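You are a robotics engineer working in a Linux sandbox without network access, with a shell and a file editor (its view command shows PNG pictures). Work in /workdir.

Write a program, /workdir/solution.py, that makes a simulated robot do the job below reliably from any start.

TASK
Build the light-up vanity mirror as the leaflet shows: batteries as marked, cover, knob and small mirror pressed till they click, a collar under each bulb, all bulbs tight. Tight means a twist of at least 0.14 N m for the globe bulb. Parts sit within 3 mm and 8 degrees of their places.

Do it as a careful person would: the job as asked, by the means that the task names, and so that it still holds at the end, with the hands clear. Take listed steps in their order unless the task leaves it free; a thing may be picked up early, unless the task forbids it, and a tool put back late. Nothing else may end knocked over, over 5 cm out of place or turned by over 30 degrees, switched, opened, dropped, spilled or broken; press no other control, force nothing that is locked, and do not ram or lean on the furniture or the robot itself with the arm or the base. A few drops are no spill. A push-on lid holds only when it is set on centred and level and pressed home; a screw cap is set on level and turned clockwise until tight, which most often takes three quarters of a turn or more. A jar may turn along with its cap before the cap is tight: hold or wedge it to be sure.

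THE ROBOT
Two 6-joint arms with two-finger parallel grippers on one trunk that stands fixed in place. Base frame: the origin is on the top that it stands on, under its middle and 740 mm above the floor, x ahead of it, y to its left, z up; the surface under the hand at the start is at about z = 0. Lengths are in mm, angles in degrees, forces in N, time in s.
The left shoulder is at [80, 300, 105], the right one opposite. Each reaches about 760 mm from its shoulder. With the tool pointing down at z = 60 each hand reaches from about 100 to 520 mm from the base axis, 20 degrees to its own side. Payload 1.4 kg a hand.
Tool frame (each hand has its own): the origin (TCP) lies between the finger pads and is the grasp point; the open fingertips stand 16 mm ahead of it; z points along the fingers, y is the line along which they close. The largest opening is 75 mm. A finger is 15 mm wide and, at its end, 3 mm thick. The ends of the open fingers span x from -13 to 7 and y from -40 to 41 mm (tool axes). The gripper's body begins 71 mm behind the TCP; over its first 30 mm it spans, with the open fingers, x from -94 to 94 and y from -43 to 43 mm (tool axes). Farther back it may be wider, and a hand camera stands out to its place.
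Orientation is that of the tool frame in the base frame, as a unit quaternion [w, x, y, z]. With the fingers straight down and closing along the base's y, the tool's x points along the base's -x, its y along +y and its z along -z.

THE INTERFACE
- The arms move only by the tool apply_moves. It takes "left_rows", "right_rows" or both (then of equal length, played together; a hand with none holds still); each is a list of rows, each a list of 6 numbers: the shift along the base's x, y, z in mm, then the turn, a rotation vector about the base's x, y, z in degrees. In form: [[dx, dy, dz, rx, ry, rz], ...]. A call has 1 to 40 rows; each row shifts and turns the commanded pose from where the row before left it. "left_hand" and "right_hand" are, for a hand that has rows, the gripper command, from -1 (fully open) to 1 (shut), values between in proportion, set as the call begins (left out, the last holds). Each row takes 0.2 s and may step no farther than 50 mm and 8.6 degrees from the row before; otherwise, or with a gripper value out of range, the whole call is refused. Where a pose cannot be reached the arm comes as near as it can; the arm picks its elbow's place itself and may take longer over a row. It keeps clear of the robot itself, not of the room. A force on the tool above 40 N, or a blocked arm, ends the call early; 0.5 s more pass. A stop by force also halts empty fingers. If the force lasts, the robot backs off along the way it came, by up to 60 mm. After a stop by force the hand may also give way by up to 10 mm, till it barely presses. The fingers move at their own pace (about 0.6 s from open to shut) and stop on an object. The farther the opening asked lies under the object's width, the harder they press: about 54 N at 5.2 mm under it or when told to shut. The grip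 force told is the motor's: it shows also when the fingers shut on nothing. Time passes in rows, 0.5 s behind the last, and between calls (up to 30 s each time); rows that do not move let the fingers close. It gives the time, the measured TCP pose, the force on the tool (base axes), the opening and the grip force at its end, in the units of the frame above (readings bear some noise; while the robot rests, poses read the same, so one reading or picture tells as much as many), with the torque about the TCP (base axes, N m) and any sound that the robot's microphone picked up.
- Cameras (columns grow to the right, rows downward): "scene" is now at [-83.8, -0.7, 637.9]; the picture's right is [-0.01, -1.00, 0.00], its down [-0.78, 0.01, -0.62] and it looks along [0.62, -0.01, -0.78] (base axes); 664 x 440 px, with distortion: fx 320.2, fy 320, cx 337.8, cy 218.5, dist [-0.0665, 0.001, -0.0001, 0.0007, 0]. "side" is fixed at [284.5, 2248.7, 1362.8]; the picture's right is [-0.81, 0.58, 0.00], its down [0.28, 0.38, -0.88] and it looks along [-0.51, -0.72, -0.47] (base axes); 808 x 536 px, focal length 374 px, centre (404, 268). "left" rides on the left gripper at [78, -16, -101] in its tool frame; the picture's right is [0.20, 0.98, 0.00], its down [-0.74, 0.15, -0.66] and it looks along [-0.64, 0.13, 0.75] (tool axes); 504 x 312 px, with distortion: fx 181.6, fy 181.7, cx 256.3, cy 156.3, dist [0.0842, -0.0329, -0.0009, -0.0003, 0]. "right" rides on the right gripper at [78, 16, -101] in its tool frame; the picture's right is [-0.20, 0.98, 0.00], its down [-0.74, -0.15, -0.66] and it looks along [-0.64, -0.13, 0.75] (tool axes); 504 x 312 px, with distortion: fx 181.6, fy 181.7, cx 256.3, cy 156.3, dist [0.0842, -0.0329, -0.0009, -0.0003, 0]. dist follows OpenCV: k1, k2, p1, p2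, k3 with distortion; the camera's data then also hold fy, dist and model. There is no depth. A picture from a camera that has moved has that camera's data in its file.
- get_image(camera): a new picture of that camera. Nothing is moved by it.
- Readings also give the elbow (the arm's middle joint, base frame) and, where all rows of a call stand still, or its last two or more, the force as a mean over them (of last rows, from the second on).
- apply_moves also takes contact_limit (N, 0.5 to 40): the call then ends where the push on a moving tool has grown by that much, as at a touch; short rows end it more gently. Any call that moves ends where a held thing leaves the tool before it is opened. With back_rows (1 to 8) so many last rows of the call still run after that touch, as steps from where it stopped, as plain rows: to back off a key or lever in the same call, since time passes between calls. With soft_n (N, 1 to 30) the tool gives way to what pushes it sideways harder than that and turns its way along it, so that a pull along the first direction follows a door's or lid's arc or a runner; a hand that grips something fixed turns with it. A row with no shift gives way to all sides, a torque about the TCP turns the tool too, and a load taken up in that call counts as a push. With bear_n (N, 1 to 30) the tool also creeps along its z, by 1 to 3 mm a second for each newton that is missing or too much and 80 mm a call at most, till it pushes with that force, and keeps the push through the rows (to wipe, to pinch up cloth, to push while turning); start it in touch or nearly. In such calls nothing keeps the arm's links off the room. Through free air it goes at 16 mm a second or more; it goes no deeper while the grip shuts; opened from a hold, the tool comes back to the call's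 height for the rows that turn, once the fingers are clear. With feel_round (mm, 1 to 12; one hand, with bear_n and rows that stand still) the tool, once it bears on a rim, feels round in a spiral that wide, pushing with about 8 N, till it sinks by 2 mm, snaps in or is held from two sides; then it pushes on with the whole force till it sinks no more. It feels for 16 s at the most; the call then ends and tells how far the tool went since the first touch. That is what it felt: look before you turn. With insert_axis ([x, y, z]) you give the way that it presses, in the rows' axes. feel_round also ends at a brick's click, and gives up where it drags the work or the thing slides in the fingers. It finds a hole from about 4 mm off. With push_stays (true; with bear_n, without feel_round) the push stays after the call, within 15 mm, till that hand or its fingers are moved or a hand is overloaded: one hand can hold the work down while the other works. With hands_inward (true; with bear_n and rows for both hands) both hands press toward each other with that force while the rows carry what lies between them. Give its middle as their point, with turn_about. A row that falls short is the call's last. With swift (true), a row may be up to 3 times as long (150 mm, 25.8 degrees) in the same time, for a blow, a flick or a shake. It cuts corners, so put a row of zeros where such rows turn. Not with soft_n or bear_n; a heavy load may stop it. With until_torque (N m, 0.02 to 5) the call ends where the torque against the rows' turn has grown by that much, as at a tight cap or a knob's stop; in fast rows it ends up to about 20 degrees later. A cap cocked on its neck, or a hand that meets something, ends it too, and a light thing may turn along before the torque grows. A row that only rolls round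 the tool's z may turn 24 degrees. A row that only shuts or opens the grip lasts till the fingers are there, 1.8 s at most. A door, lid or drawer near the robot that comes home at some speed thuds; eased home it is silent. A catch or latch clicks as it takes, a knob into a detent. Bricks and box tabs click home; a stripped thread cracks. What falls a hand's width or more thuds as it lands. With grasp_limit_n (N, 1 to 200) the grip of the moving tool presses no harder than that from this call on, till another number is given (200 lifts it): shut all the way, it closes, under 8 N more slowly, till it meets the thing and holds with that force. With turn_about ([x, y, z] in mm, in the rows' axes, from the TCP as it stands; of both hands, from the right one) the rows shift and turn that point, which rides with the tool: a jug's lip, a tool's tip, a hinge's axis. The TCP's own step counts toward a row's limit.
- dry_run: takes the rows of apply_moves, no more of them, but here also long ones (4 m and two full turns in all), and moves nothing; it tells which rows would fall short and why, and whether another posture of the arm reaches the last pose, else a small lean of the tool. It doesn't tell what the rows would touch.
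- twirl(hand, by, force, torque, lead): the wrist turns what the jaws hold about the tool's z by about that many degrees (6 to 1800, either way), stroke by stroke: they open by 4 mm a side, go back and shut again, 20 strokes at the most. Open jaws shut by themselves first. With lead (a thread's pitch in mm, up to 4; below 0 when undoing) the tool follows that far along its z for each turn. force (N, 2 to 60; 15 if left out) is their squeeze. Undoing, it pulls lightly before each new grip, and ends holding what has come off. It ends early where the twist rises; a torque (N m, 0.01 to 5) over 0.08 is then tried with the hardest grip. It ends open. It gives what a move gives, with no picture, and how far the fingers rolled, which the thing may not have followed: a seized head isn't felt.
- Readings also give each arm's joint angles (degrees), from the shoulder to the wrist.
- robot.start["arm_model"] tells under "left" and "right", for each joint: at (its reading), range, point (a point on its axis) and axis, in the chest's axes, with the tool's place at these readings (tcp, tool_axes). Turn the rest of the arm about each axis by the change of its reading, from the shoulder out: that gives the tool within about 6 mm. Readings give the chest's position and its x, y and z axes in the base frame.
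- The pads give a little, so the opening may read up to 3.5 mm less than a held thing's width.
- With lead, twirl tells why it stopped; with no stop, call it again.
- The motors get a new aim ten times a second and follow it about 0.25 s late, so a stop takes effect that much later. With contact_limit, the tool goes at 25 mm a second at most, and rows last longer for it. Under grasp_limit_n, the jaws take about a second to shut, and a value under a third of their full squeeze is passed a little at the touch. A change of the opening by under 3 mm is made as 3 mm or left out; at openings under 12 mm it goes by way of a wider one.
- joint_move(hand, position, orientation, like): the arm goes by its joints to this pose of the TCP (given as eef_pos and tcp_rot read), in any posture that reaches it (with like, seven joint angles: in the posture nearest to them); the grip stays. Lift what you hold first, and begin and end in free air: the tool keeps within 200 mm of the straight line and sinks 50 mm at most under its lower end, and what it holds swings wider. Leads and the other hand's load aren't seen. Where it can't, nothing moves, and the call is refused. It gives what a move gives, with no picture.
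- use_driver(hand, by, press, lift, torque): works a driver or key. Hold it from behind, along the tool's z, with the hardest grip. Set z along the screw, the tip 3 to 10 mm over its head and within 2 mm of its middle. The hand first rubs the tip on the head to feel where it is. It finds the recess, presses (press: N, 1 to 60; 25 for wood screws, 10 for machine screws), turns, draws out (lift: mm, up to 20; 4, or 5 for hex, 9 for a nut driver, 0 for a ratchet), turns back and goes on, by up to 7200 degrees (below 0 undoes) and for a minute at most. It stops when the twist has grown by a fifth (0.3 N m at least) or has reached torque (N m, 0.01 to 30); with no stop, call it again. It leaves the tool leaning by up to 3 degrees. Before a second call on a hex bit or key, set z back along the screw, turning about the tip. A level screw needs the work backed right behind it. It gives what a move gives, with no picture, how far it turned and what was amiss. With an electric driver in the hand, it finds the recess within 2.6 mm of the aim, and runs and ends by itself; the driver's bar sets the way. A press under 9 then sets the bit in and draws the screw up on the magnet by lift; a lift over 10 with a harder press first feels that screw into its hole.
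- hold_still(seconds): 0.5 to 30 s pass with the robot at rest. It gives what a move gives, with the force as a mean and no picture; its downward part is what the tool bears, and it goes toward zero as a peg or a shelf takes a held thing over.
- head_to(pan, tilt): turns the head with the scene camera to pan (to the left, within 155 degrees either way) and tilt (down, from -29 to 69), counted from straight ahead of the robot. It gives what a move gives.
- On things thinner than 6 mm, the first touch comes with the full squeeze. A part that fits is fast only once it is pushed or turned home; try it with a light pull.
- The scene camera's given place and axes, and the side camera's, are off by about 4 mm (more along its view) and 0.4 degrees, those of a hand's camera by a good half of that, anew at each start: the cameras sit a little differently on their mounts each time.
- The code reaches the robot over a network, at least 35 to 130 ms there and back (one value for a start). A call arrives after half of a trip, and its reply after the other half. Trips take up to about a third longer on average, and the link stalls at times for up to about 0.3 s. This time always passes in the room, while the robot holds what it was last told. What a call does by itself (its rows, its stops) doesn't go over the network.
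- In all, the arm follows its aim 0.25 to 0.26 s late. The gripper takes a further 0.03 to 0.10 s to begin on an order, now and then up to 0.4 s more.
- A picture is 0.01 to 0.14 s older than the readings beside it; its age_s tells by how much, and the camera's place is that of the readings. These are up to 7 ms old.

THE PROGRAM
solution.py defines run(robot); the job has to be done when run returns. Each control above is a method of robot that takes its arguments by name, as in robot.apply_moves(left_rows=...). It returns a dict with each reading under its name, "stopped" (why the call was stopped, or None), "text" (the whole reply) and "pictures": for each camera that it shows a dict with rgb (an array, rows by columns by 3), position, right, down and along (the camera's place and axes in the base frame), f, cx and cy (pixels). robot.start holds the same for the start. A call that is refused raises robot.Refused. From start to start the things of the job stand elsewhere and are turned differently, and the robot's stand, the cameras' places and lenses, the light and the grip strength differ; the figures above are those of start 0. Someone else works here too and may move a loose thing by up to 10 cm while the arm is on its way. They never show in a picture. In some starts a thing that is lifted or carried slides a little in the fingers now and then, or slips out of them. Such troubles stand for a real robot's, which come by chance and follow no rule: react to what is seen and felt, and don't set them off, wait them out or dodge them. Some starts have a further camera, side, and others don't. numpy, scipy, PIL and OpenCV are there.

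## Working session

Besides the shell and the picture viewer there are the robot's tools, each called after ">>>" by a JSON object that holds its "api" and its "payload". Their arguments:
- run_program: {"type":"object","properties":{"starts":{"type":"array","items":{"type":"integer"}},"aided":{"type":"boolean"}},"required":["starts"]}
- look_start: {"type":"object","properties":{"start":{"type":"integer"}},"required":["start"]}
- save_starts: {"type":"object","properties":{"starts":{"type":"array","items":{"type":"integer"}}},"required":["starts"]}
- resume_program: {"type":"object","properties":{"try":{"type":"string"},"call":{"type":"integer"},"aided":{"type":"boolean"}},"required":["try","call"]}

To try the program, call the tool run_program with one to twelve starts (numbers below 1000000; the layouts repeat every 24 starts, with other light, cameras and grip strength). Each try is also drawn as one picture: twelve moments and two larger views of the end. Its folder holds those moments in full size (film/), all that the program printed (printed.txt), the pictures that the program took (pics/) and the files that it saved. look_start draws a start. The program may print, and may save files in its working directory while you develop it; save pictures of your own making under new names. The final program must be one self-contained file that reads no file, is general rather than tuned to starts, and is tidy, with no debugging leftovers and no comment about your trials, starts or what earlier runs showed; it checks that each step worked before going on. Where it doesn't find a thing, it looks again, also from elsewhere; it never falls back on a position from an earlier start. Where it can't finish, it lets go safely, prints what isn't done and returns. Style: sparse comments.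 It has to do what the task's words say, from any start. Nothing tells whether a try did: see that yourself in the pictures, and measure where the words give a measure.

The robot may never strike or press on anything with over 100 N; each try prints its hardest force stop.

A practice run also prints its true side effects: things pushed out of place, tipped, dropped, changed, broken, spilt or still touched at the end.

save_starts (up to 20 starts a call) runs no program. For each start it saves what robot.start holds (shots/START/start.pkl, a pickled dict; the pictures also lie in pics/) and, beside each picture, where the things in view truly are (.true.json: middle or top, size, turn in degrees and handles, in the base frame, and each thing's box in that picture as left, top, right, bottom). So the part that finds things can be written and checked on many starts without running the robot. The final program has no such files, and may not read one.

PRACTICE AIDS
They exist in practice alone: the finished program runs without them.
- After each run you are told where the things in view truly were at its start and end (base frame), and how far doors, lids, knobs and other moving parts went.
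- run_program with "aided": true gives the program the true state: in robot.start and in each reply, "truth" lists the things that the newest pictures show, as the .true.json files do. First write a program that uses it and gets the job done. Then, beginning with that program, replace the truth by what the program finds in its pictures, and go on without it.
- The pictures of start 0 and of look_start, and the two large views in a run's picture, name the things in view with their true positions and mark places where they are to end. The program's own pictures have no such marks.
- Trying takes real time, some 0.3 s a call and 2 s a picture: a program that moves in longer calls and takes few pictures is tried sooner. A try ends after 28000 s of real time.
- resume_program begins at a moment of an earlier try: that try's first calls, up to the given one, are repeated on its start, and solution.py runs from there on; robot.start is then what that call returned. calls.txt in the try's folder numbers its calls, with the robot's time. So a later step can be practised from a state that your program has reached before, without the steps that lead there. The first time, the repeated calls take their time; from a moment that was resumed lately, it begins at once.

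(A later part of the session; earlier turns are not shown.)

```bash
cd /workdir; cat src/d_sight.py src/e_parts.py
```

```text
# ---------------------------------------------------------------- pictures

def sample(image, uv):
    flat = np.nan_to_num(uv, nan=-9).reshape(-1, 2).astype(np.float32)
    count = len(flat)
    grid = np.resize(flat, (count // 512 + 1, 512, 2))
    values = cv2.remap(image, grid, None, cv2.INTER_LINEAR)
    return values.reshape(-1, *image.shape[2:])[:count].reshape(uv.shape[:-1] + image.shape[2:])


class View:
    """A picture of a hand camera with its pose, and what blocks its sight."""

    def __init__(self, arm, rgb, T):
        self.arm, self.T, self.local, self.sure, self.quality = arm, T, None, False, (0, 0, 0)
        self.state, self.opening = arm.state(), arm.opening
        self.rgb = cv2.GaussianBlur(rgb.astype(np.float32), (0, 0), .6)
        self.depth = np.zeros(rgb.shape[:2], np.float32)
        self.depth[2:-2, 2:-2] = 5000
        self.maps = {}

    def vagueness(self):
        return stretch(self.state[0]) * (self.local is None)

    def project(self, points, T=None):
        T = self.T if T is None else T
        return self.image_of((points - T[:3, 3]) @ T[:3, :3])

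    def image_of(self, p):
        fx, fy, cx, cy, (k1, k2, p1, p2, _) = self.arm.lens
        z = np.maximum(p[..., 2], 1e-3)
        x, y = p[..., 0] / z, p[..., 1] / z
        r = x * x + y * y
        g = np.where(r < 2.7, 1 + k1 * r + k2 * r * r, 9)
        uv = np.stack([fx * (x * g + 2 * p1 * x * y + p2 * (r + 2 * x * x)) + cx,
                       fy * (y * g + p1 * (r + 2 * y * y) + 2 * p2 * x * y) + cy], -1)
        return np.clip(uv, -999, 1999)

    def block(self, groups, reckon=np.min):
        """Hide what lies behind each group of balls."""
        around = circle(10)
        for balls in groups:
            p = (balls[:, :3] - self.T[:3, 3]) @ self.T[:3, :3]
            seen = (p[:, 2] > balls[:, 3]) & (p[:, 2] > .45 * norm(p, axis=1))
            if not seen.any():
                continue
            p, radii = p[seen], balls[seen, 3]
            u = unit(np.cross(p, [.01, 1, 0]))
            rim = around[:, :1, None] * u + around[:, 1:2, None] * unit(np.cross(p, u))
            rim = p + rim * radii[:, None] * 1.1
            rim[..., 2] = np.maximum(rim[..., 2], norm(rim[..., :2], axis=-1) / 1.64)
            mask = np.zeros(self.depth.shape, np.uint8)
            hull = cv2.convexHull(self.image_of(rim).reshape(-1, 2).round().astype(np.int32))
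            cv2.fillConvexPoly(mask, hull, 1)
            self.depth[mask > 0] = np.minimum(self.depth[mask > 0], reckon(norm(p, axis=1)))

    def shows(self, points, uv=None):
        uv = self.project(points) if uv is None else uv
        column = np.clip(uv[..., 0] + .5, 0, self.depth.shape[1] - 1).astype(int)
        row = np.clip(uv[..., 1] + .5, 0, self.depth.shape[0] - 1).astype(int)
        return self.depth[row, column] > norm(points - self.T[:3, 3], axis=-1)

    def map(self, name):
        if name not in self.maps:
            self.maps[name] = COLOURS[name](*np.moveaxis(self.rgb / self.arm.white + .04, 2, 0)).astype(np.float32)
        return self.maps[name]

    def edges(self, points, tangents, outward, colour, kind, reach):
        """Search across each point for a rise (1), a fall (-1), either (0) or a line (2)."""
        uv = self.project(points)
        t = self.project(points + .5 * tangents) - uv
        n = unit(t[:, ::-1] * [-1, 1])
        width = 6 * ((self.project(points + .5 * outward) - uv) * n).sum(1)
        n *= np.sign(width)[:, None]
        stride = n * np.clip(abs(width) / 3, 1, 2.5 if kind == 2 else 1)[:, None]
        steps = np.arange(-reach - 2, reach + 2.01, .5)
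        line = uv[:, None] + steps[:, None] * stride[:, None]
        values = sample(self.map(colour), line)
        rise = values[:, 5:-3] - values[:, 3:-5]
        if kind == 2:
            left, right = values[:, :-8], values[:, 8:]
            strength = values[:, 4:-4] - np.maximum(left, right) / 2 - (left + right) / 4
        else:
            strength = kind * rise if kind else norm(rise, axis=-1)
        steps = steps[4:-4]
        strength = strength * self.shows(points[:, None], line[:, 4:-4])
        inner = strength[:, 1:-1]
        crest = inner * (inner >= strength[:, :-2]) * (inner >= strength[:, 2:])
        best = (crest * np.exp(-.5 * (steps[1:-1] / reach) ** 2)).argmax(1) + 1
        a, b, c = (strength[np.arange(len(uv)), best + k] for k in (-1, 0, 1))
        found = uv + (steps[best] + (a - c) / 4 / np.minimum(a - 2 * b + c, -1e-6))[:, None] * stride
        shown = self.shows(points, uv + 1.5 * n) & self.shows(points, uv - 1.5 * n)
        return found, n, np.where(shown & (b >= a) & (b >= c), b, 0), shown & (abs(width) > .7 * kind)


def exposure(g):
    return np.percentile(g[::4, ::4], 90)


COLOURS = {
    'light': lambda r, g, b: (r + g + b) / 3 / exposure(g),
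    'tones': lambda r, g, b: np.dstack([(r + g + b) / 3, 2 * (r - g), 1.5 * (g - b)]) / exposure(g),
    'warm': lambda r, g, b: np.log(np.sqrt(r * g) / b),
    'gold': lambda r, g, b: np.clip(np.log(g / b) / .35 - .3, 0, 1),
    'pink': lambda r, g, b: np.clip((np.log(r / g) - .9 * np.log(g / b)) / .11 - .4, 0, 1),
    'red': lambda r, g, b: np.clip(np.log(r / g) / .6, 0, 1),
    'blue': lambda r, g, b: np.clip(np.log(b / r) / .4 - .3, 0, 1),
    'white': lambda r, g, b: (np.clip(g / exposure(g) / .2 - 2.2, 0, 1)
                              * np.clip(2 - np.hypot(np.log(r / g), np.log(g / b)) / .12, 0, 1)),
    'slope': lambda r, g, b: np.dstack(np.gradient(cv2.GaussianBlur((r + g + b) / 3 / exposure(g), (0, 0), .7))[::-1]),
}


def hand_groups(arm, opening):
    """The hand as a few convex pieces, a little enlarged."""
    z = FINGER[:, 2]
    groups = [PALM[:9] + [0, 0, 0, 4]]
    for flip in (1, -1):
        side = (FINGER + [0, opening / 2, 0, 2]) * [1, flip, 1, 1]
        groups += [side[z > -10], side[z < -5]]
    return groups


def finger_edges(opening):
    z, back = np.linspace(14, -22, 19), np.linspace(13, -22, 12)
    lines = [(np.c_[7 + 0 * z, np.interp(z, [-22, -10, 0, 8, 14], [11.2, 6.7, 5, 3.6, 2.4]), z], (.3, 1, 0)),
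             (np.c_[np.interp(back, [-22, 0, 13], [-32.7, -17.8, -6.7]), 0 * back, back], -Y),
             (np.linspace((5, 0, 15.5), (-1, 0, 15.5), 5), -Y)]
    rows = [((p + opening / 2 * Y) * flip, unit(np.gradient(p, axis=0)) * flip, 0 * p + np.multiply(out, flip))
            for p, out in lines for flip in ([1, 1, 1], [1, -1, 1])]
    return map(np.vstack, zip(*rows))


def solve_pose(residuals, count, information, mean, scale, rounds=4):
    """Robust Gauss-Newton with a Gaussian prior; gives the values and what the data told."""
    x = np.zeros(count)
    for _ in range(rounds):
        r = residuals(x)
        J = np.array([residuals(x + .01 * e) - r for e in np.eye(count)]).T / .01
        weight = 1 / (1 + (r / scale) ** 2) / (.15 + scale ** 2)
        told = J.T @ (weight[:, None] * J)
        x = x + np.linalg.solve(told + information, information @ (mean - x) - J.T @ (weight * r))
    return x, told, residuals(x)


# --------------------------------------------------- the frame as a landmark

def frame_lines():
    def run(a, b, outward, count):
        return np.linspace(a, b, count), np.tile(outward, (count, 1))

    holes = [(np.add((*xy, SOCKET_TOP), 7.05 * circle(14)), circle(14)) for xy in SOCKETS]
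    floor = [run((x + s * 6.8, y - 8, 31), (x + s * 6.8, y + 12, 31), s * X, 4)
             for x, y in BAYS for s in (1, -1)]
    rim = ([run((x, -100, 32.3), (x, 100, 32.3), X, 24) for x in (-66.3, 119.1)]
           + [run((-60, y, 32.3), (115, y, 32.3), Y, 22) for y in (-106.4, 106.4)])
    sides = ([run((130 * s, -160, 29.3), (130 * s, 160, 29.3), s * X, 24) for s in (1, -1)]
             + [run((-120, 169 * s, 29.3), (120, 169 * s, 29.3), s * Y, 20) for s in (1, -1)])
    return [(*map(np.vstack, zip(*lines)), colour, kind, least) for lines, colour, kind, least in
            ((holes + floor, 'light', 1, .06), (rim, 'warm', 2, .03), (sides, 'light', -1, .05))]


def frame_probes():
    dark = [(*xy, 50) for xy in SOCKETS] * 3 + [(-100, y, 31) for y in range(-60, 130, 10)]
    white = ([(x, y, 30) for x in (-75, -9, 62, 122) for y in (-160, -138, -118, 118, 138, 160)]
             + [(x, y, 30) for x in (-122, -79) for y in range(-160, 161, 20)]
             + [p for xy in SOCKETS for p in np.add((*xy, 50), 10 * circle(4))])
    grey = [(x, y, 15) for x in range(-120, 121, 30) for y in (-184, 184)]
    return np.array(dark + white + grey, float), np.repeat([-1.5, 1, -.5], [len(dark), len(white), len(grey)])


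FRAME_LINES, (PROBES, PROBE_TONES) = frame_lines(), frame_probes()


def probe_scores(view, T, fitted, blur):
    """How well the frame's dark and light spots and the parts on it match, for its poses T in camera axes."""
    def read(points, image):
        p = apply(T, points)
        uv = view.image_of(p)
        seen = view.shows(view.T[:3, 3] + norm(p, axis=-1)[..., None] * Z, uv)
        return sample(cv2.GaussianBlur(image, (0, 0), blur), uv), seen

    covers = [solid for part in fitted for solid in part.solids(part.sitting())]
    bare = clearance(np.c_[PROBES + 8 * Z, 0 * PROBE_TONES][:, None], covers, False) > 0
    tones, seen = read(PROBES[bare], view.map('light'))
    count = seen.sum(-1, keepdims=True) + 1e-6
    a, b = ((v - (v * seen).sum(-1, keepdims=True) / count) * seen for v in (np.log(tones + .1), PROBE_TONES[bare]))
    match = (a * b).sum(-1) / np.sqrt((a * a + .01 * seen).sum(-1) * (b * b).sum(-1) + 1e-9)
    total, share = 0, 1
    for colour in ('gold', 'pink'):
        marks = [np.c_[apply(part.sitting(), points), np.full(len(points), weight / len(points))]
                 for part in fitted for name, weight, points in part.marks if name == colour]
        if marks:
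            marks = np.vstack(marks)
            values, seen = read(marks[:, :3], view.map(colour))
            total, share = total + (values * seen) @ marks[:, 3], share + seen @ np.maximum(marks[:, 3], 0)
    return match * np.minimum(1, count[:, 0] / 70) ** .5 + total / share


def fit_frame(view, frame, guess, spread, reaches):
    """Move the view's camera, within the given covariance, onto the frame's edges.

    Also counts the edge points that are found and in sight, for the frame's x and y apart.
    """
    information = np.linalg.inv(spread)
    for reach in reaches:
        data, in_sight = [], 0
        for points, facing, colour, kind, least in FRAME_LINES:
            points, outward = apply(frame, points), facing @ frame[:3, :3].T
            found, n, strength, shown = view.edges(points, np.cross(outward, Z), outward, colour, kind, reach)
            if kind == -1:
                shown &= ((view.T[:3, 3] - points) * outward).sum(1) < -10
                strength *= shown
            good = strength > least
            data.append((points[good], found[good], n[good], facing[good, :2] ** 2))
            in_sight = in_sight + shown @ facing[:, :2] ** 2
        points, found, n, ways = map(np.vstack, zip(*data))
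        n *= np.minimum(1, norm(points - view.T[:3, 3], axis=1) / 200)[:, None]
        residuals = lambda x: ((view.project(points, moved(view.T, x)) - found) * n).sum(1)
        x, told, r = solve_pose(residuals, 6, information, gap(guess, view.T), reach / 7, 3)
        view.T = moved(view.T, x)
    return told, (abs(r) < .5) @ ways, in_sight


# ------------------------------------------------------------------- parts

DOWN = pose(R=np.diag([-1, 1, -1]))


Grasp = collections.namedtuple('Grasp', 'T cost width spread')


def combinations(*ranges):
    return np.array(list(itertools.product(*ranges)), float).T


def ring_of(radius, ball, count):
    return np.c_[radius * circle(count), np.full(count, ball)]


def spots(xs, ys, z):
    return combinations(xs, ys, [z]).T


class Part:
    """T is the pose in the room, or in the tool while held; place is the pose on the frame once fitted.

    seat, lodge and rim are the heights of its middle when home, set in loosely, and first touching.
    """
    turns = np.arange(0, 360, 15)
    tilts = np.array([0, 10, -10, 20, -20, 30, -30, 38, -38, 45, -45])
    grip, count, rings, yaws, wobble, stem, span = 45, 1, (), (0,), 5, 0, 0
    clicks, slack, tips, twins = True, (1, 1), 2.8, turn(Z, range(0, 360, 2))

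    def __init__(self, T):
        self.T, self.holder, self.place, self.score, self.failures = T, None, None, 1, 0
        self.turned, self.fast = 0, False

    def sitting(self):
        """The pose on the frame as far as it has been pressed or turned home."""
        return raised(self.place, (self.lodge - self.seat) * max(0, 1 - self.turned / THREAD - self.fast))

    def solids(self, T=None):
        T = self.T if T is None else T
        return [Solid(T @ s.T, s.half, s.pad, profile=s.profile) for s in self.shape]

    def outline(self, T, eye):
        solids, rows = self.solids(T), []
        for solid in solids:
            p, tangents, outward = solid.outline(eye)
            ray = p + unit(eye - p) * np.arange(-12, 46, 4)[:, None, None]
            clear = np.all([(s.distance(ray) > -.5).all(0) for s in solids if s is not solid] + [p[:, 0] < np.inf], 0)
            rows.append((p[clear], tangents[clear], outward[clear]))
        out, axis = circle(24) @ solids[0].T[:3, :3].T, solids[0].T[:3, 2]
        for radius, height in self.rings:
            p = T[:3, 3] + radius * out + height * axis
            ray = p + unit(eye - p) * np.arange(3, 40, 4)[:, None, None]
            clear = np.all([(s.distance(ray) > .6).all(0) for s in solids], 0)
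            rows.append((p[clear], np.cross(out, axis)[clear], unit(out + axis * np.sign(height))[clear]))
        return tuple(map(np.vstack, zip(*rows)))

    def spheres(self, tool):
        return carried(tool @ self.T if self.holder else self.T, self.balls)

    def overlaps(self, other):
        return clearance(self.spheres(None), other.solids(), False) < -5

    def alike(self):
        """The turns that leave the part looking the same."""
        return turn(Z, self.turns)

    def rests(self):
        """The ways to lie on a level spot."""
        return pose(self.half * Z) @ turn(Z, [yaw for yaw in self.yaws if yaw % 30 == 0])

    def pinches(self, width, spins, places=(0,), leans=(0,), extra=0):
        spin, tilt, place, lean = combinations(spins, self.tilts, places, leans)
        height = self.tips - self.half + 6 * np.cos(np.radians(tilt)) + 5 * abs(np.sin(np.radians(tilt)))
        G = (pose(np.outer(place, X)) @ turn(X, lean) @ turn(Z, spin) @ pose(np.outer(height, Z))
             @ turn(Y, tilt) @ DOWN @ pose((-2, 0, -10)))
        cost = extra + .012 * tilt ** 2 + .03 * lean ** 2 + .4 * abs(place)
        return [Grasp(G, cost, width, min(75, width + 20)), Grasp(G, cost + 7, width, width + 11)]

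    def grasps(self, final):
        """Families of tool poses in the part's axes; some do only for moving it elsewhere."""
        return self.pinches(self.width, self.turns)


class Battery(Part):
    """Lies along x, with the plus end ahead."""
    name, width, half, seat, lodge, rim = 'battery', 14, 7, 37, 41, 49
    count, yaws, span, slack, tips, twins = 3, range(0, 360, 15), 24, (.8, 2), 5, turn(X, range(-40, 41, 2))
    shape, rings = [lathed((7, -24.6), (7, 23.8), T=turn(Y, 90))], [(7, -24.6), (7, 11), (7, 23.8)]
    balls = beads((-19, 0, 0), (19, 0, 0), 7, 6)
    marks = [('blue', .7, spots((-21, -13, -3, 7.5), (-1, 1), 6)), ('gold', .3, spots((14.5, 21), (-1, 1), 6)),
             ('blue', -.5, spots((-18, -6, 6, 20), (-13, 13), 0)), ('blue', -.3, spots((-29, 14.5), (0,), 6))]

    def alike(self):
        return turn(X, [0, 10, -10, 20, -20, 30, -30])

    def grasps(self, final):
        across = self.pinches(self.width, (0, 180), leans=(0, 10, -10, 20, -20))
        return across if final else across + self.pinches(49.5, (90, 270), extra=10)


class Cover(Part):
    name, width, half, seat, lodge, rim = 'cover', 30, 10, 40, 43, 53
    turns, slack, tips, twins = np.array([0, 180]), (.8, 1.4), 6, turn(Z, [0, 180])
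    yaws, span, shape = range(0, 180, 5), 97, [Solid(pose(), (97.3, 13.8, 9), 1)]
    balls = np.vstack([beads((-89, y, 0), (89, y, 0), 10, 14) for y in (5, -5)])
    marks = [('pink', 1, spots(np.linspace(-92, 92, 9), (-8, 8), 8)),
             ('pink', -.8, spots(np.linspace(-80, 80, 5), (-29, 29), 2)), ('pink', -.2, spots((-110, 110), (0,), 2))]

    def grasps(self, final):
        """The camera should see the end on its own side, which tells the place along the cover best."""
        families = self.pinches(self.width, self.turns, (0, 15, -15, 34, -34, 60, -60, 85, -85))
        ends = apply(inv(families[0].T), [(98, 0, 10), (-98, 0, 10)])[..., 0].max(1)
        return [family._replace(cost=family.cost + final * (22 * (ends > 68) - 12)) for family in families]


class Knob(Part):
    name, width, half, seat, lodge, rim = 'knob', 26, 8, 39, 41, 48
    shape, balls = [lathed((12.4, -8), (12.4, 8))], ring_of(5, 8, 6)
    marks = [('gold', 1, np.vstack([8 * circle(8), 3 * circle(3)]) + 4 * Z), ('gold', -.9, 22 * circle(12))]


class Mirror(Part):
    name, width, half, seat, lodge, rim = 'small mirror', 56, 7, 40, 42, 49
    shape, balls, rings = [lathed((28, -7), (28, 5.8), (24.5, 7))], ring_of(21, 7, 14), [(24.5, 7)]
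    marks = [('pink', 1.3, 26.8 * circle(20) + 5 * Z), ('pink', -1, 15 * circle(8) + 7 * Z),
             ('pink', -.7, 38 * circle(12))]


class Collar(Part):
    name, width, half, seat, lodge, rim = 'collar', 44, 9, 39, 39, 59
    count, clicks, balls = 6, False, ring_of(13, 9, 10)
    shape, rings = [lathed((20.8, -9), (21.8, -4), (21.8, 2), (18.7, 9))], [(11.4, 9), (18.7, 9)]
    marks = [('gold', 1, 17.5 * circle(14) + 7 * Z), ('gold', -.6, 32 * circle(12))]


class Bulb(Part):
    """The origin is the globe's middle, and the thread points down its z."""
    name, width, half, seat, lodge, rim = 'bulb', 40, 20, 78, 86, 93.5
    count, clicks, wobble, stem = 6, False, 2.5, 43
    shape = [Solid(pose(), (0, 0, 0), 20), lathed((12.2, -28), (13.2, -27), (13.2, -14)),
             lathed((2.5, -45.5), (6.5, -41.5), (6.5, -28))]
    balls = np.array([[0, 0, 0, 20], [0, 0, -20, 12], [0, 0, -33, 7], [0, 0, -39, 7.]])
    marks = [('white', 1, np.vstack([9 * circle(6), [(0, 0, 9), (0, 0, -9), (0, 0, -22)]]))]

    def grasps(self, final):
        def family(tilts, skews, station, depth, cost, width, spread):
            spin, tilt, skew = combinations(self.turns, tilts, skews)
            G = (pose(-station * Z) @ turn(Z, spin) @ turn(Y, tilt) @ DOWN @ turn(Z, skew)
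                 @ pose((depth / 6 - 2.5, 0, depth - 16)))
            return Grasp(G, cost + .1 * abs(skew) + final * np.clip(.7 * (tilt + 25), 0, 30), width, spread)

        if final:
            tilts = range(-60, 61, 5)
            return [family(tilts, [0], 0, 12, 0, 40, 60), family(tilts, [0], 0, 7, 7, 40, 50)]
        tilts = [sign * t for t in (0, 30, 47, 60, 74, 88, 102, 116, 130) for sign in (1, -1)]
        return [family(tilts, [0], 0, 12, 0, 40, 60), family(tilts[4:12], (0, 25, -25), 0, 5.5, 7, 40, 49),
                family(tilts[4:12], [0], 36, 4, 12, 12.8, 24)]

    def rests(self):
        return pose(self.half * Z) @ turn(Z, np.arange(0, 360, 30)) @ turn(Y, 73.5)
```

```bash
cd /workdir; cat src/e_pfind.py src/f_bench.py
```

```text
class Globe(Part):
    shape, balls = Bulb.shape[:1], Bulb.balls[:1]


KINDS = (Battery, Cover, Mirror, Collar, Knob, Bulb)


# ------------------------------------------------------------ finding parts

def sharpness(view, centres):
    sight = view.T[:3, 3] - centres
    return np.minimum(2, (300 / norm(sight, axis=-1)) ** 2) * np.clip(unit(sight)[..., 2], .05, 1)


def pooled(views, centres, measure):
    """The mean over the views of a score, each weighted by how well it shows the spot."""
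    total, weights = np.zeros(len(centres)), np.full(len(centres), .06)
    for view in views:
        weight = sharpness(view, centres)
        uv = view.project(centres)
        some = (weight > .12) & (uv > -30).all(1) & (uv < np.add(view.depth.shape[::-1], 30)).all(1)
        if some.any():
            score, share = measure(view, some)
            weight = weight[some] * np.clip(2 * share - .7, 0, 1)
            total[some] += weight * score
            weights[some] += weight
    return total / weights


def colour_scores(marks, T, views):
    def measure(view, some):
        score, share = 0, 1
        for colour, weight, points in marks:
            p = apply(T[some], points)
            uv = view.project(p)
            seen = view.shows(p, uv)
            score = score + weight * (sample(view.map(colour), uv) * seen).sum(1) / (seen.sum(1) + 1e-6)
            share = np.minimum(share, seen.mean(1) + .2 * (weight < 0))
        return score, share
    return pooled(views, T[:, :3, 3], measure)


def slope_scores(view, p, outward):
    """How well the picture's slopes run across the outlines p."""
    uv = view.project(p)
    n = unit(view.project(p + outward) - uv)
    g, seen = sample(view.map('slope'), uv), view.shows(p, uv)
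    across = (abs((g * n).sum(-1)) - abs(g[..., 0] * n[..., 1] - g[..., 1] * n[..., 0])) / (norm(g, axis=-1) + .015)
    return (across * seen).sum(-1) / (seen.sum(-1) + 1e-6), seen.mean(-1)


def globe_scores(centres, views):
    def measure(view, some):
        sight = unit(centres[some] - view.T[:3, 3])[:, None]
        u = unit(np.cross(sight, [1, .1, 0]))
        out = circle(18)[:, :1] * u + circle(18)[:, 1:2] * np.cross(sight, u)
        return slope_scores(view, centres[some, None] + 20 * out, out)
    return pooled(views, centres, measure)


def peaks(scores, centres, apart, count, least):
    scores, found = scores.copy(), []
    while len(found) < count and len(scores) and scores.max() > least:
        found.append(scores.argmax())
        scores[norm(centres - centres[found[-1]], axis=1) < apart] = -9
    return found


def neck_scores(view, T):
    """How well the picture shows the two sides of a bulb's neck, for poses with the same globe."""
    stations = np.array([(z, 13.2) for z in (-17, -20, -23, -26)] + [(z, 6.5) for z in (-32, -36, -40)])
    centre, axis = T[0, :3, 3], T[:, :3, 2]
    sight = unit(centre - view.T[:3, 3])
    side = unit(np.cross(axis, sight))[:, None]
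    out = np.concatenate([side * s + 0 * stations[:, :1] for s in (1, -1)], 1)
    p = centre + np.tile(axis[:, None] * stations[:, :1], (1, 2, 1)) + out * np.tile(stations[:, 1:], (2, 1))
    open_air = norm(np.cross(p - centre, sight), axis=-1) > 22
    each, seen = slope_scores(view, p[..., None, :], out[..., None, :])
    return (each * open_air + .25 * ~open_air).mean(1), seen.mean(1)


def neck_poses(centre, views, ground):
    """The likeliest poses of a bulb with its globe near centre and its neck on the ground."""
    globe = Globe(pose(centre))
    views = best_views(globe, globe.T, views, 5)
    if not views:
        return []
    globe.T = pose(fit_part(globe, globe.T, views, globe.T, (6, 6, 7, 1, 1, 1), (6, 4, 2, 2))[0][:3, 3])
    T = globe.T @ turn(Z, range(0, 360, 3))[:, None] @ turn(Y, range(30, 111, 3))
    miss = abs(clearance(carried(T, Bulb.balls[1:]), ground) - min(0, clearance(globe.spheres(None), ground)))
    T = np.array([*T[miss <= np.maximum(3, miss.min(1, keepdims=True))], *[globe.T] * int(centre[2] > 45)])
    score = (pooled(views, T[:, :3, 3], lambda view, some: neck_scores(view, T[some]))
             + .4 * colour_scores([('white', 1, spots((-6, 0, 6), (-6, 6), -24))], T, views))
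    return T[peaks(score, T[:, :3, 2], .5, 4, score.max() - .3)]


def swivels(T, view):
    """The likeliest poses of a held bulb with its globe near that of T."""
    T = pose(fit_part(Globe(T), T, [view], T, (2, 1.3, 3, 1, 1, 1), (4, 3, 2))[0][:3, 3], T[:3, :3])
    T = (T @ turn(Z, range(0, 360, 4))[:, None] @ turn(Y, range(4, 180, 3))).reshape(-1, 4, 4)
    return T[peaks(np.multiply(*neck_scores(view, T)), T[:, :3, 2], .3, 6, .1)]


def fit_part(part, T, views, mean, spread, reaches):
    """Fit the outline to the views; gives the pose and the share of the outline that is found."""
    information = np.diag([10.] * 7)
    information[:6, :6] = np.linalg.inv(spread if np.ndim(spread) == 2 else np.diag(spread) ** 2)
    for reach in reaches:
        data = []
        for view in views:
            p, tangents, outward = part.outline(T, view.T[:3, 3])
            found, n, strength, shown = view.edges(p, tangents, outward, 'tones', 0, reach)
            good = strength > .022
            data.append((view, apply(inv(T), p[good]), found[good], n[good], shown.sum()))

        def residuals(x):
            S = moved(T, x[:6])
            return np.concatenate([((v.project(apply(S, p)) - found) * n).sum(1) + x[6] for v, p, found, n, _ in data])

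        x, told, r = solve_pose(residuals, 7, information, np.r_[gap(mean, T), 0], reach / 4, 2)
        T = moved(T, x[:6])
    return T, (abs(r) < .7).sum() * (1 + part.stem / 80) / (sum(d[4] + part.stem for d in data) + 8)


def promising(part, T, view, shifts, spins):
    """Those shifts and turns of T whose outlines follow the picture's slopes best."""
    starts = []
    for spin in spins:
        S = moved(T, np.r_[0, 0, 0, spin])
        p, _, outward = part.outline(S, view.T[:3, 3])
        score, seen = slope_scores(view, p + shifts[:, None], outward)
        score = score * (seen > .2) - .002 * norm(spin)
        starts += [(score[i], pose(shifts[i]) @ S) for i in peaks(score, shifts, 2.5, 3, 0)]
    return [S for _, S in sorted(starts, key=lambda start: -start[0])[:14]]


def best_views(part, T, views, count):
    rim = apply(T, part.balls[:, :3])
    worth = [sharpness(v, T[:3, 3]) * v.shows(np.vstack([rim + 9 * d for d in (X, -X, Y, -Y)])).mean() ** 2 for v in views]
    return [views[i] for i in np.argsort(worth)[::-1][:count] if worth[i] > .08]


# ------------------------------------- the bench: what is where, and getting about

class Bench:
    """Tracks the frame and the arms' errors in one Kalman filter, and plans free moves."""

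    def __init__(self, robot):
        self.robot, self.random = robot, np.random.default_rng(0)
        n = len(ERROR_MEAN)
        self.x = np.r_[ERROR_MEAN, ERROR_MEAN, 0, 0, 0]
        self.P = np.diag(np.r_[ERROR_SD, ERROR_SD, 0, 0, 0] ** 2)
        self.slots = {'left': np.arange(n), 'right': np.arange(n, 2 * n)}
        self.arms = [Arm(robot, 'left', self.x[:n]), Arm(robot, 'right', self.x[n:2 * n])]
        self.board, self.surveyed, self.parts, self.seats = None, False, [], []
        self.suspects, self.snags, self.searches = [], [], 0
        self.mishaps = (Trouble, robot.Refused, ValueError, IndexError)
        for arm in self.arms:
            self.gauge(arm, robot.start['pictures'][arm.name]['rgb'])

    def frame(self, x=None):
        x = self.x[-3:] if x is None else x
        return pose((x[0], x[1], 0)) @ turn(Z, x[2])

    def doubt(self, shift, spin):
        self.P[-3:, -3:] += np.diag([shift, shift, spin]) ** 2

    def other(self, arm):
        return self.arms[arm is self.arms[0]]

    def nearest(self, T):
        return min(self.arms, key=lambda arm: norm((T - arm.foot)[:2, 3]))

    def arm_solids(self, arm, a):
        return [Solid(pose(ball[:3]), (0, 0, 0), ball[3]) for ball in body_balls(arm, a, np.array([[-10, 0, -80, 115.]]))]

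    def solids(self, arm, without=()):
        solids = [Solid(pose((-10, 0, 300)), (60, 300))]
        for a in self.arms:
            solids += [Solid(a.base() @ pose((5, 0, 70)), (52, 70)), Solid(a.base(), (24, 79, 47), 25)]
        if arm:
            solids += self.arm_solids(self.other(arm), self.other(arm).angles())
        if self.board is None:
            return solids + [Solid(pose(), (900, 1500, 125)), Solid(pose((1000, 0, 0)), (490, 1500, 280))]
        solids += board_solids(self.board) + frame_solids(self.frame())
        if arm:
            leaflet = board_solids(self.board)[1]
            solids += [Solid(leaflet.T, leaflet.half, 18)] + [Solid(pose(), (900, 1500, 90))] * (not self.surveyed)
        return solids + [s for part in self.parts if part not in without and not part.holder
                         for s in part.solids()]

    def hand(self, arm, opening=None):
        balls = hand_balls(arm, arm.opening if opening is None else opening)
        return np.vstack([balls, carried(arm.held.T, arm.held.balls)]) if arm.held else balls

    def room(self, arm, a, hand=None, solids=None):
        hand = self.hand(arm) if hand is None else hand
        outer = clearance(body_balls(arm, a, hand), self.solids(arm) if solids is None else solids)
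        return np.minimum(outer, inner_room(a, hand) + 10)

    def route(self, arm, goal):
        """The shortest path in joint angles that keeps clear, else the least tight one, else None."""
        start, hand, solids = arm.angles(), self.hand(arm), self.solids(arm)
        ends = self.room(arm, np.array([start, goal]), hand, solids)
        inside = lambda a: np.clip(a, LOW + 4, HIGH - 4)
        up = lambda a, k: inside(a + k * np.array([0, -1, -.2, .2, 0, 0]))
        folded = lambda a: np.r_[a[0], HOME[1:4], a[4:]]
        near = lambda a, spread: inside(a + self.random.normal(0, spread, 6))
        vias = [[]] + [via for k in (4, 9, 16, 26) for via in
                       ([up(start, k)], [up(goal, k)], [up(start, k), up(goal, k)],
                        [up((start + goal) / 2, k)], [up(start, k), folded(goal)],
                        [folded(start), up(goal, k)])]
        vias += [[up(start, k), folded(start), folded(goal), up(goal, k)] for k in (9, 22)]
        vias += [[up(start, 5), near((start + goal) / 2, 25), up(goal, 5)] for _ in range(40)]
        vias += [[near(up(start, 16), 7), near(arm.home, 15), near(up(goal, 16), 7)] for _ in range(20)]
        corners = [np.array([start, *via, goal]) for via in vias]
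        best = (-14, None)
        for c in sorted(corners, key=lambda c: norm(np.diff(c, axis=0) * [1, 1, 1, .6, .5, .4], axis=1).sum()):
            path = np.vstack([np.linspace(a, b, int(abs(b - a).max() / 2.5) + 2)[1:] for a, b in zip(c, c[1:])])
            way = np.cumsum(norm(np.diff(forward(np.vstack([start, path]))[:, :3, 3], axis=0), axis=1))
            need = np.minimum(26, np.minimum(ends[0] + .25 * way, ends[1] + .25 * (way[-1] - way)))
            spare = (self.room(arm, path, hand, solids) - need).min()
            if spare > -3:
                return path
            if spare > best[0]:
                best = (spare, path)
        return best[1]

    def travel(self, arm, goal, rest=1):
        path = self.route(arm, goal)
        if path is None:
            raise Trouble('no free way')
        arm.learn(arm.glide(path, rest=rest))

    def park(self, arm):
        if abs(arm.angles() - arm.home).max() > 4:
            self.travel(arm, arm.home, 0)

    def lookouts(self, arm, target, distance, tilt, count=2500):
        """Joint angles from which the camera sees the target above the fingertips."""
        draw = lambda a, b: self.random.uniform(a, b, count)
        T = (pose(target) @ turn(Z, draw(0, 360)) @ turn(Y, 180 - tilt * np.sqrt(draw(0, 1)))
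             @ turn(Z, draw(0, 360)) @ pose(np.outer(draw(*distance), -Z))
             @ turn(X, draw(-28, -14)) @ turn(Y, draw(-22, 22)))
        a = arm.solve(T @ inv(arm.mount()))
        keep = (arm.margin(a) > 4) & (stretch(a) < .1)
        return a[keep], T[keep]

    def visit(self, arm, a, cost):
        """Go to the cheapest of these joint angles that there is a way to; tells whether there was one."""
        a = a[np.argsort(cost + .1 * norm((a - arm.angles()) * [1, 1, 1, .6, .5, .4], axis=1))][:600]
        for goal in a[self.room(arm, a) > 28][:18:3]:
            if (path := self.route(arm, goal)) is not None:
                arm.learn(arm.glide(path, rest=1))
                return True
        return False

    def face(self, arm, target, distance, tilt=60):
        self.park(self.other(arm))
        a, T = self.lookouts(arm, target, distance, tilt)
        return self.visit(arm, a, angle(T[:, :3, 3] - target, Z))

    def blank(self, arm, rgb=None):
        view = View(arm, np.zeros((*arm.size, 3)) if rgb is None else rgb, arm.camera(arm.state(), arm.errors))
        view.block(carried(arm.tool(), group) for group in hand_groups(arm, arm.opening))
        return view

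    def snap(self, arm):
        view = self.blank(arm, self.robot.get_image(camera=arm.name)['pictures'][arm.name]['rgb'])
        for a in self.arms:
            balls = body_balls(a, a.angles(), np.array([[-20, 0, -75, 95.]]))
            view.block([balls[:3], balls[3:8]] + ([] if a is arm else [balls[8:]]))
        return view

    def look(self, arm):
        view = self.snap(arm)
        self.register(view)
        return view

    def register(self, view, slack=1):
        """Correct the filter by the frame's edges, if the view shows enough of them."""
        arm, frame = view.arm, self.frame()
        slots = np.r_[self.slots[arm.name], np.arange(len(self.x) - 3, len(self.x))]
        self.P[slots[:6], slots[:6]] += .012 ** 2
        self.doubt(.05, .02)
        seen_as = lambda x: frame @ inv(self.frame(x[-3:])) @ arm.camera(view.state, x[:-3])
        view.T = guess = seen_as(self.x[slots])
        view.local, view.sure = None, False
        H = np.zeros((6, len(self.x)))
        H[:, slots] = np.array([gap(seen_as(self.x[slots] + .01 * e), guess) for e in np.eye(len(slots))]).T / .01
        slack = max(slack, min(14, 30 * view.vagueness()))
        S = H @ self.P @ H.T + (slack * np.diag([.3] * 3 + [.07] * 3)) ** 2
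        probes = apply(frame, PROBES)
        shown = view.shows(probes)
        if shown.sum() < 25:
            return False
        steps = self.random.multivariate_normal(np.zeros(6), S, 12)
        blur = np.mean([norm(view.project(probes[shown], moved(guess, s)) - view.project(probes[shown]), axis=1)
                        for s in steps])
        trial = copy.copy(view)
        trial.depth = view.depth.copy()
        trial.block([arm.held.spheres(arm.tool())] if arm.held else [])
        starts = [guess] + ([moved(guess, self.search(trial, S))] if blur > 4 else [])
        fits = [self.match(trial, start, S, (5, 3, 2, 2) if blur > 1.5 else (3, 2, 2)) for start in starts]
        T, told, good, total = max(fits, key=lambda fit: (fit[2] ** 2 / (fit[3] + 5)).sum())
        step = gap(T, guess)
        view.quality = good.sum(), total.sum(), step @ np.linalg.solve(S, step)
        shift = norm(apply(T @ inv(guess), probes[shown]) - probes[shown], axis=1).mean()
        fair = good.sum() > max(20, .4 * total.sum()) and (good > .25 * (total - 3)).all()
        sure = good.sum() > .5 * total.sum() and (good > np.maximum(12, .45 * total)).all()
        if not (sure or fair and shift < 5) or view.quality[2] > 45:
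            return False
        view.T, view.sure = T, sure
        gain = self.P @ H.T @ np.linalg.inv(S)
        self.x += gain @ step
        self.P -= gain @ (S - np.linalg.inv(np.linalg.inv(S) + told / 2)) @ gain.T
        self.P = (self.P + self.P.T) / 2
        view.local = inv(frame) @ view.T
        view.T = self.frame() @ view.local
        self.follow()
        return True

    def fitted(self):
        return [part for part in self.parts if part.place is not None]

    def follow(self):
        for part in self.fitted():
            part.T = self.frame() @ part.sitting()

    def match(self, view, start, S, reaches):
        """Fit the frame's edges from one start, leaving out what the parts hide."""
        trial = copy.copy(view)
        trial.T, trial.depth = start, view.depth.copy()
        for part in self.parts:
            if not part.holder:
                ringed = isinstance(part, Collar) and part.place is not None
                trial.block([part.spheres(None)], np.max if ringed else np.min)
        result = fit_frame(trial, self.frame(), view.T, S, reaches)
        return trial.T, *result

    def search(self, view, S):
        """A rough camera correction, by ever narrower random draws."""
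        mean, spread = np.zeros(6), S * 1.5
        for blur, count in ((3, 2500), (2, 1000), (1.5, 600), (1, 600)):
            steps = self.random.multivariate_normal(mean, spread, count)
            score = probe_scores(view, inv(moved(view.T, steps)) @ self.frame(), self.fitted(), blur)
            top = steps[np.argsort(-score)[:14]]
            mean, spread = top[0], np.cov(top.T) * .6 + spread * .03
        return mean

    def find_frame(self, view):
        """Look for the frame anywhere on the table."""
        spots = np.array(list(itertools.product(range(150, 560, 12), range(-800, 800, 12), range(-30, 31, 10))))
        spots = spots[view.shows(spots * [1, 1, 0])]
        frames = pose(spots * [1, 1, 0]) @ turn(Z, spots[:, 2])
        score = np.concatenate([probe_scores(view, inv(view.T) @ T, self.fitted(), 2.5)
                                for T in np.array_split(frames, len(frames) // 2000 + 1)]) if len(spots) else []
        x, P = self.x.copy(), self.P.copy()
        for _ in range(3):
            if not len(spots) or score.max() < .3:
                break
            best = spots[score.argmax()]
            self.x[-3:], self.P[-3:], self.P[:, -3:] = best, 0, 0
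            self.doubt(25, 5)
            self.follow()
            if self.register(view) and view.quality[0] > max(70, .55 * view.quality[1]):
                return True
            self.x[:], self.P, view.local, view.sure = x, P.copy(), None, False
            self.follow()
            score[norm(spots[:, :2] - best[:2], axis=1) < 40] = 0
        return False

    def balance(self, view):
        points = apply(self.frame(), PROBES[PROBE_TONES > 0])
        colours = sample(view.rgb, view.project(points[view.shows(points)]))
        view.arm.white = np.percentile(colours, 65, axis=0).astype(np.float32)
        view.maps = {}

    def gauge(self, arm, rgb):
        """Place the camera on the hand by the outline of the open fingers."""
        slots, view = self.slots[arm.name][23:29], View(arm, rgb, arm.mount())
        points, tangents, outward = finger_edges(arm.opening)
        information, shift = np.diag(ERROR_SD[23:29] ** -2), np.zeros(6)
        for reach in (6, 4, 3, 2):
            found, n, strength, _ = view.edges(points, tangents, outward, 'light', 1, reach)
            residuals = lambda x: ((view.project(points, moved(view.T, x)) - found) * n).sum(1)[strength > .025]
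            x, told, r = solve_pose(residuals, 6, information, -shift, reach / 5, 3)
            shift, view.T = shift + x, moved(view.T, x)
        if (abs(r) < .4).sum() > 35:
            self.x[slots] = shift
            self.P[np.ix_(slots, slots)] = np.linalg.inv(information + told / 2)

    def unfold(self):
        for arm in self.arms:
            arm.glide(np.linspace(arm.angles(), arm.angles() - [0, 12, 0, 0, 0, 0], 4)[1:])
            arm.glide(np.linspace(arm.angles(), arm.home, 20)[1:], **{f'{arm.name}_hand': .9})

    def calibrate(self):
        """Find the frame, and learn each arm's errors by looking at it from all round."""
        for y, x in ((150, 280), (450, 280), (-200, 280), (-500, 280), (0, 200), (300, 380), (650, 250),
                     (-300, 380), (100, 400), (-700, 250)):
            arm = self.arms[y < 0]
            if self.face(arm, np.array([x, y, 0.]), (380, 460), 45) and self.find_frame(view := self.snap(arm)):
                break
            self.park(arm)
        else:
            raise Trouble('the mirror frame is not to be seen')
        self.board, views = self.frame(), [view]
        for arm in (arm, self.other(arm)):
            self.park(self.other(arm))
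            taken = np.zeros((0, 6))
            for k in range(9):
                middle = apply(self.frame(), [(-30, 0, 30)])[0]
                a, T = self.lookouts(arm, middle, (340, 520) if k < 2 else (220, 420), 58, 6000)
                novelty = norm((a[:, None] - taken) * [1, 1, 1, 1, 1, .6], axis=2).min(1, initial=90)
                if not self.visit(arm, a, .025 * angle(T[:, :3, 3] - middle, Z) ** 2 - novelty):
                    continue
                view = self.snap(arm)
                if self.register(view):
                    self.balance(view)
                    views.append(view)
                    self.board = self.frame()
                taken = np.vstack([taken, arm.angles()])
                if sum(v.arm is arm for v in views) >= 6:
                    break
        return views

    def cells(self, on_frame=False, beyond=0):
        cells = apply(self.board, spots(range(-320 - beyond, 281, 25), range(-525 - beyond, 526 + beyond, 25), 20))
        free = clearance(np.c_[cells + 40 * Z, 0 * cells[:, 0]][:, None], self.solids(None, self.parts)) > 0
        free &= np.min([norm(cells - arm.foot[:3, 3], axis=1) for arm in self.arms], 0) < 780
        return cells[free & (cells[:, 0] > -.4 * beyond) & (on_frame | (frame_solids(self.frame())[0].distance(cells) > 0))]

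    def survey(self, cells):
        """Pictures that show each of the cells from two or more places."""
        need, views = np.full(len(cells), 1.5), []

        def worth(T):
            sight = T[..., None, :3, 3] - cells
            far = norm(sight, axis=-1)
            hidden = np.any([board_solids(self.board)[1].distance(cells + k * sight) < 10 for k in (.15, .35, .6)], 0)
            return np.minimum(1, (330 / far) ** 2 * (sight[..., 2] / far) ** 1.5) * ~hidden

        for arm in sorted(self.arms, key=lambda a: abs(a.angles() - a.home).max() < 4):
            own = cells[:, 1] * arm.foot[1, 3] > 0
            if not own.any():
                continue
            self.park(self.other(arm))
            targets = self.random.choice(cells[own], 70)
            a, T = map(np.concatenate, zip(*(self.lookouts(arm, t, (230, 380), 60, 150) for t in targets)))
            keep = self.random.permutation(len(a))[:500]
            keep = keep[self.room(arm, a[keep]) > 40]
            a, T = a[keep], T[keep]
            blank = self.blank(arm)
            p = apply(inv(T), cells)
            gives = worth(T) * blank.shows(apply(blank.T, p.reshape(-1, 3)).reshape(p.shape))
            gives *= gives > .15
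            for _ in range(8 + len(cells) // 400):
                gain = np.minimum(gives, need)[:, own].sum(1)
                if not len(gain) or gain.max() < 9:
                    break
                best = (gain - .05 * norm(a - arm.angles(), axis=1)).argmax()
                if self.visit(arm, a[best, None], 0):
                    views.append(self.look(arm))
                    need = np.maximum(0, need - gives[best] * views[-1].shows(cells))
                gives[norm(T[:, :3, 3] - T[best, :3, 3], axis=1) < 70] = 0
        self.surveyed = True
        return views
```

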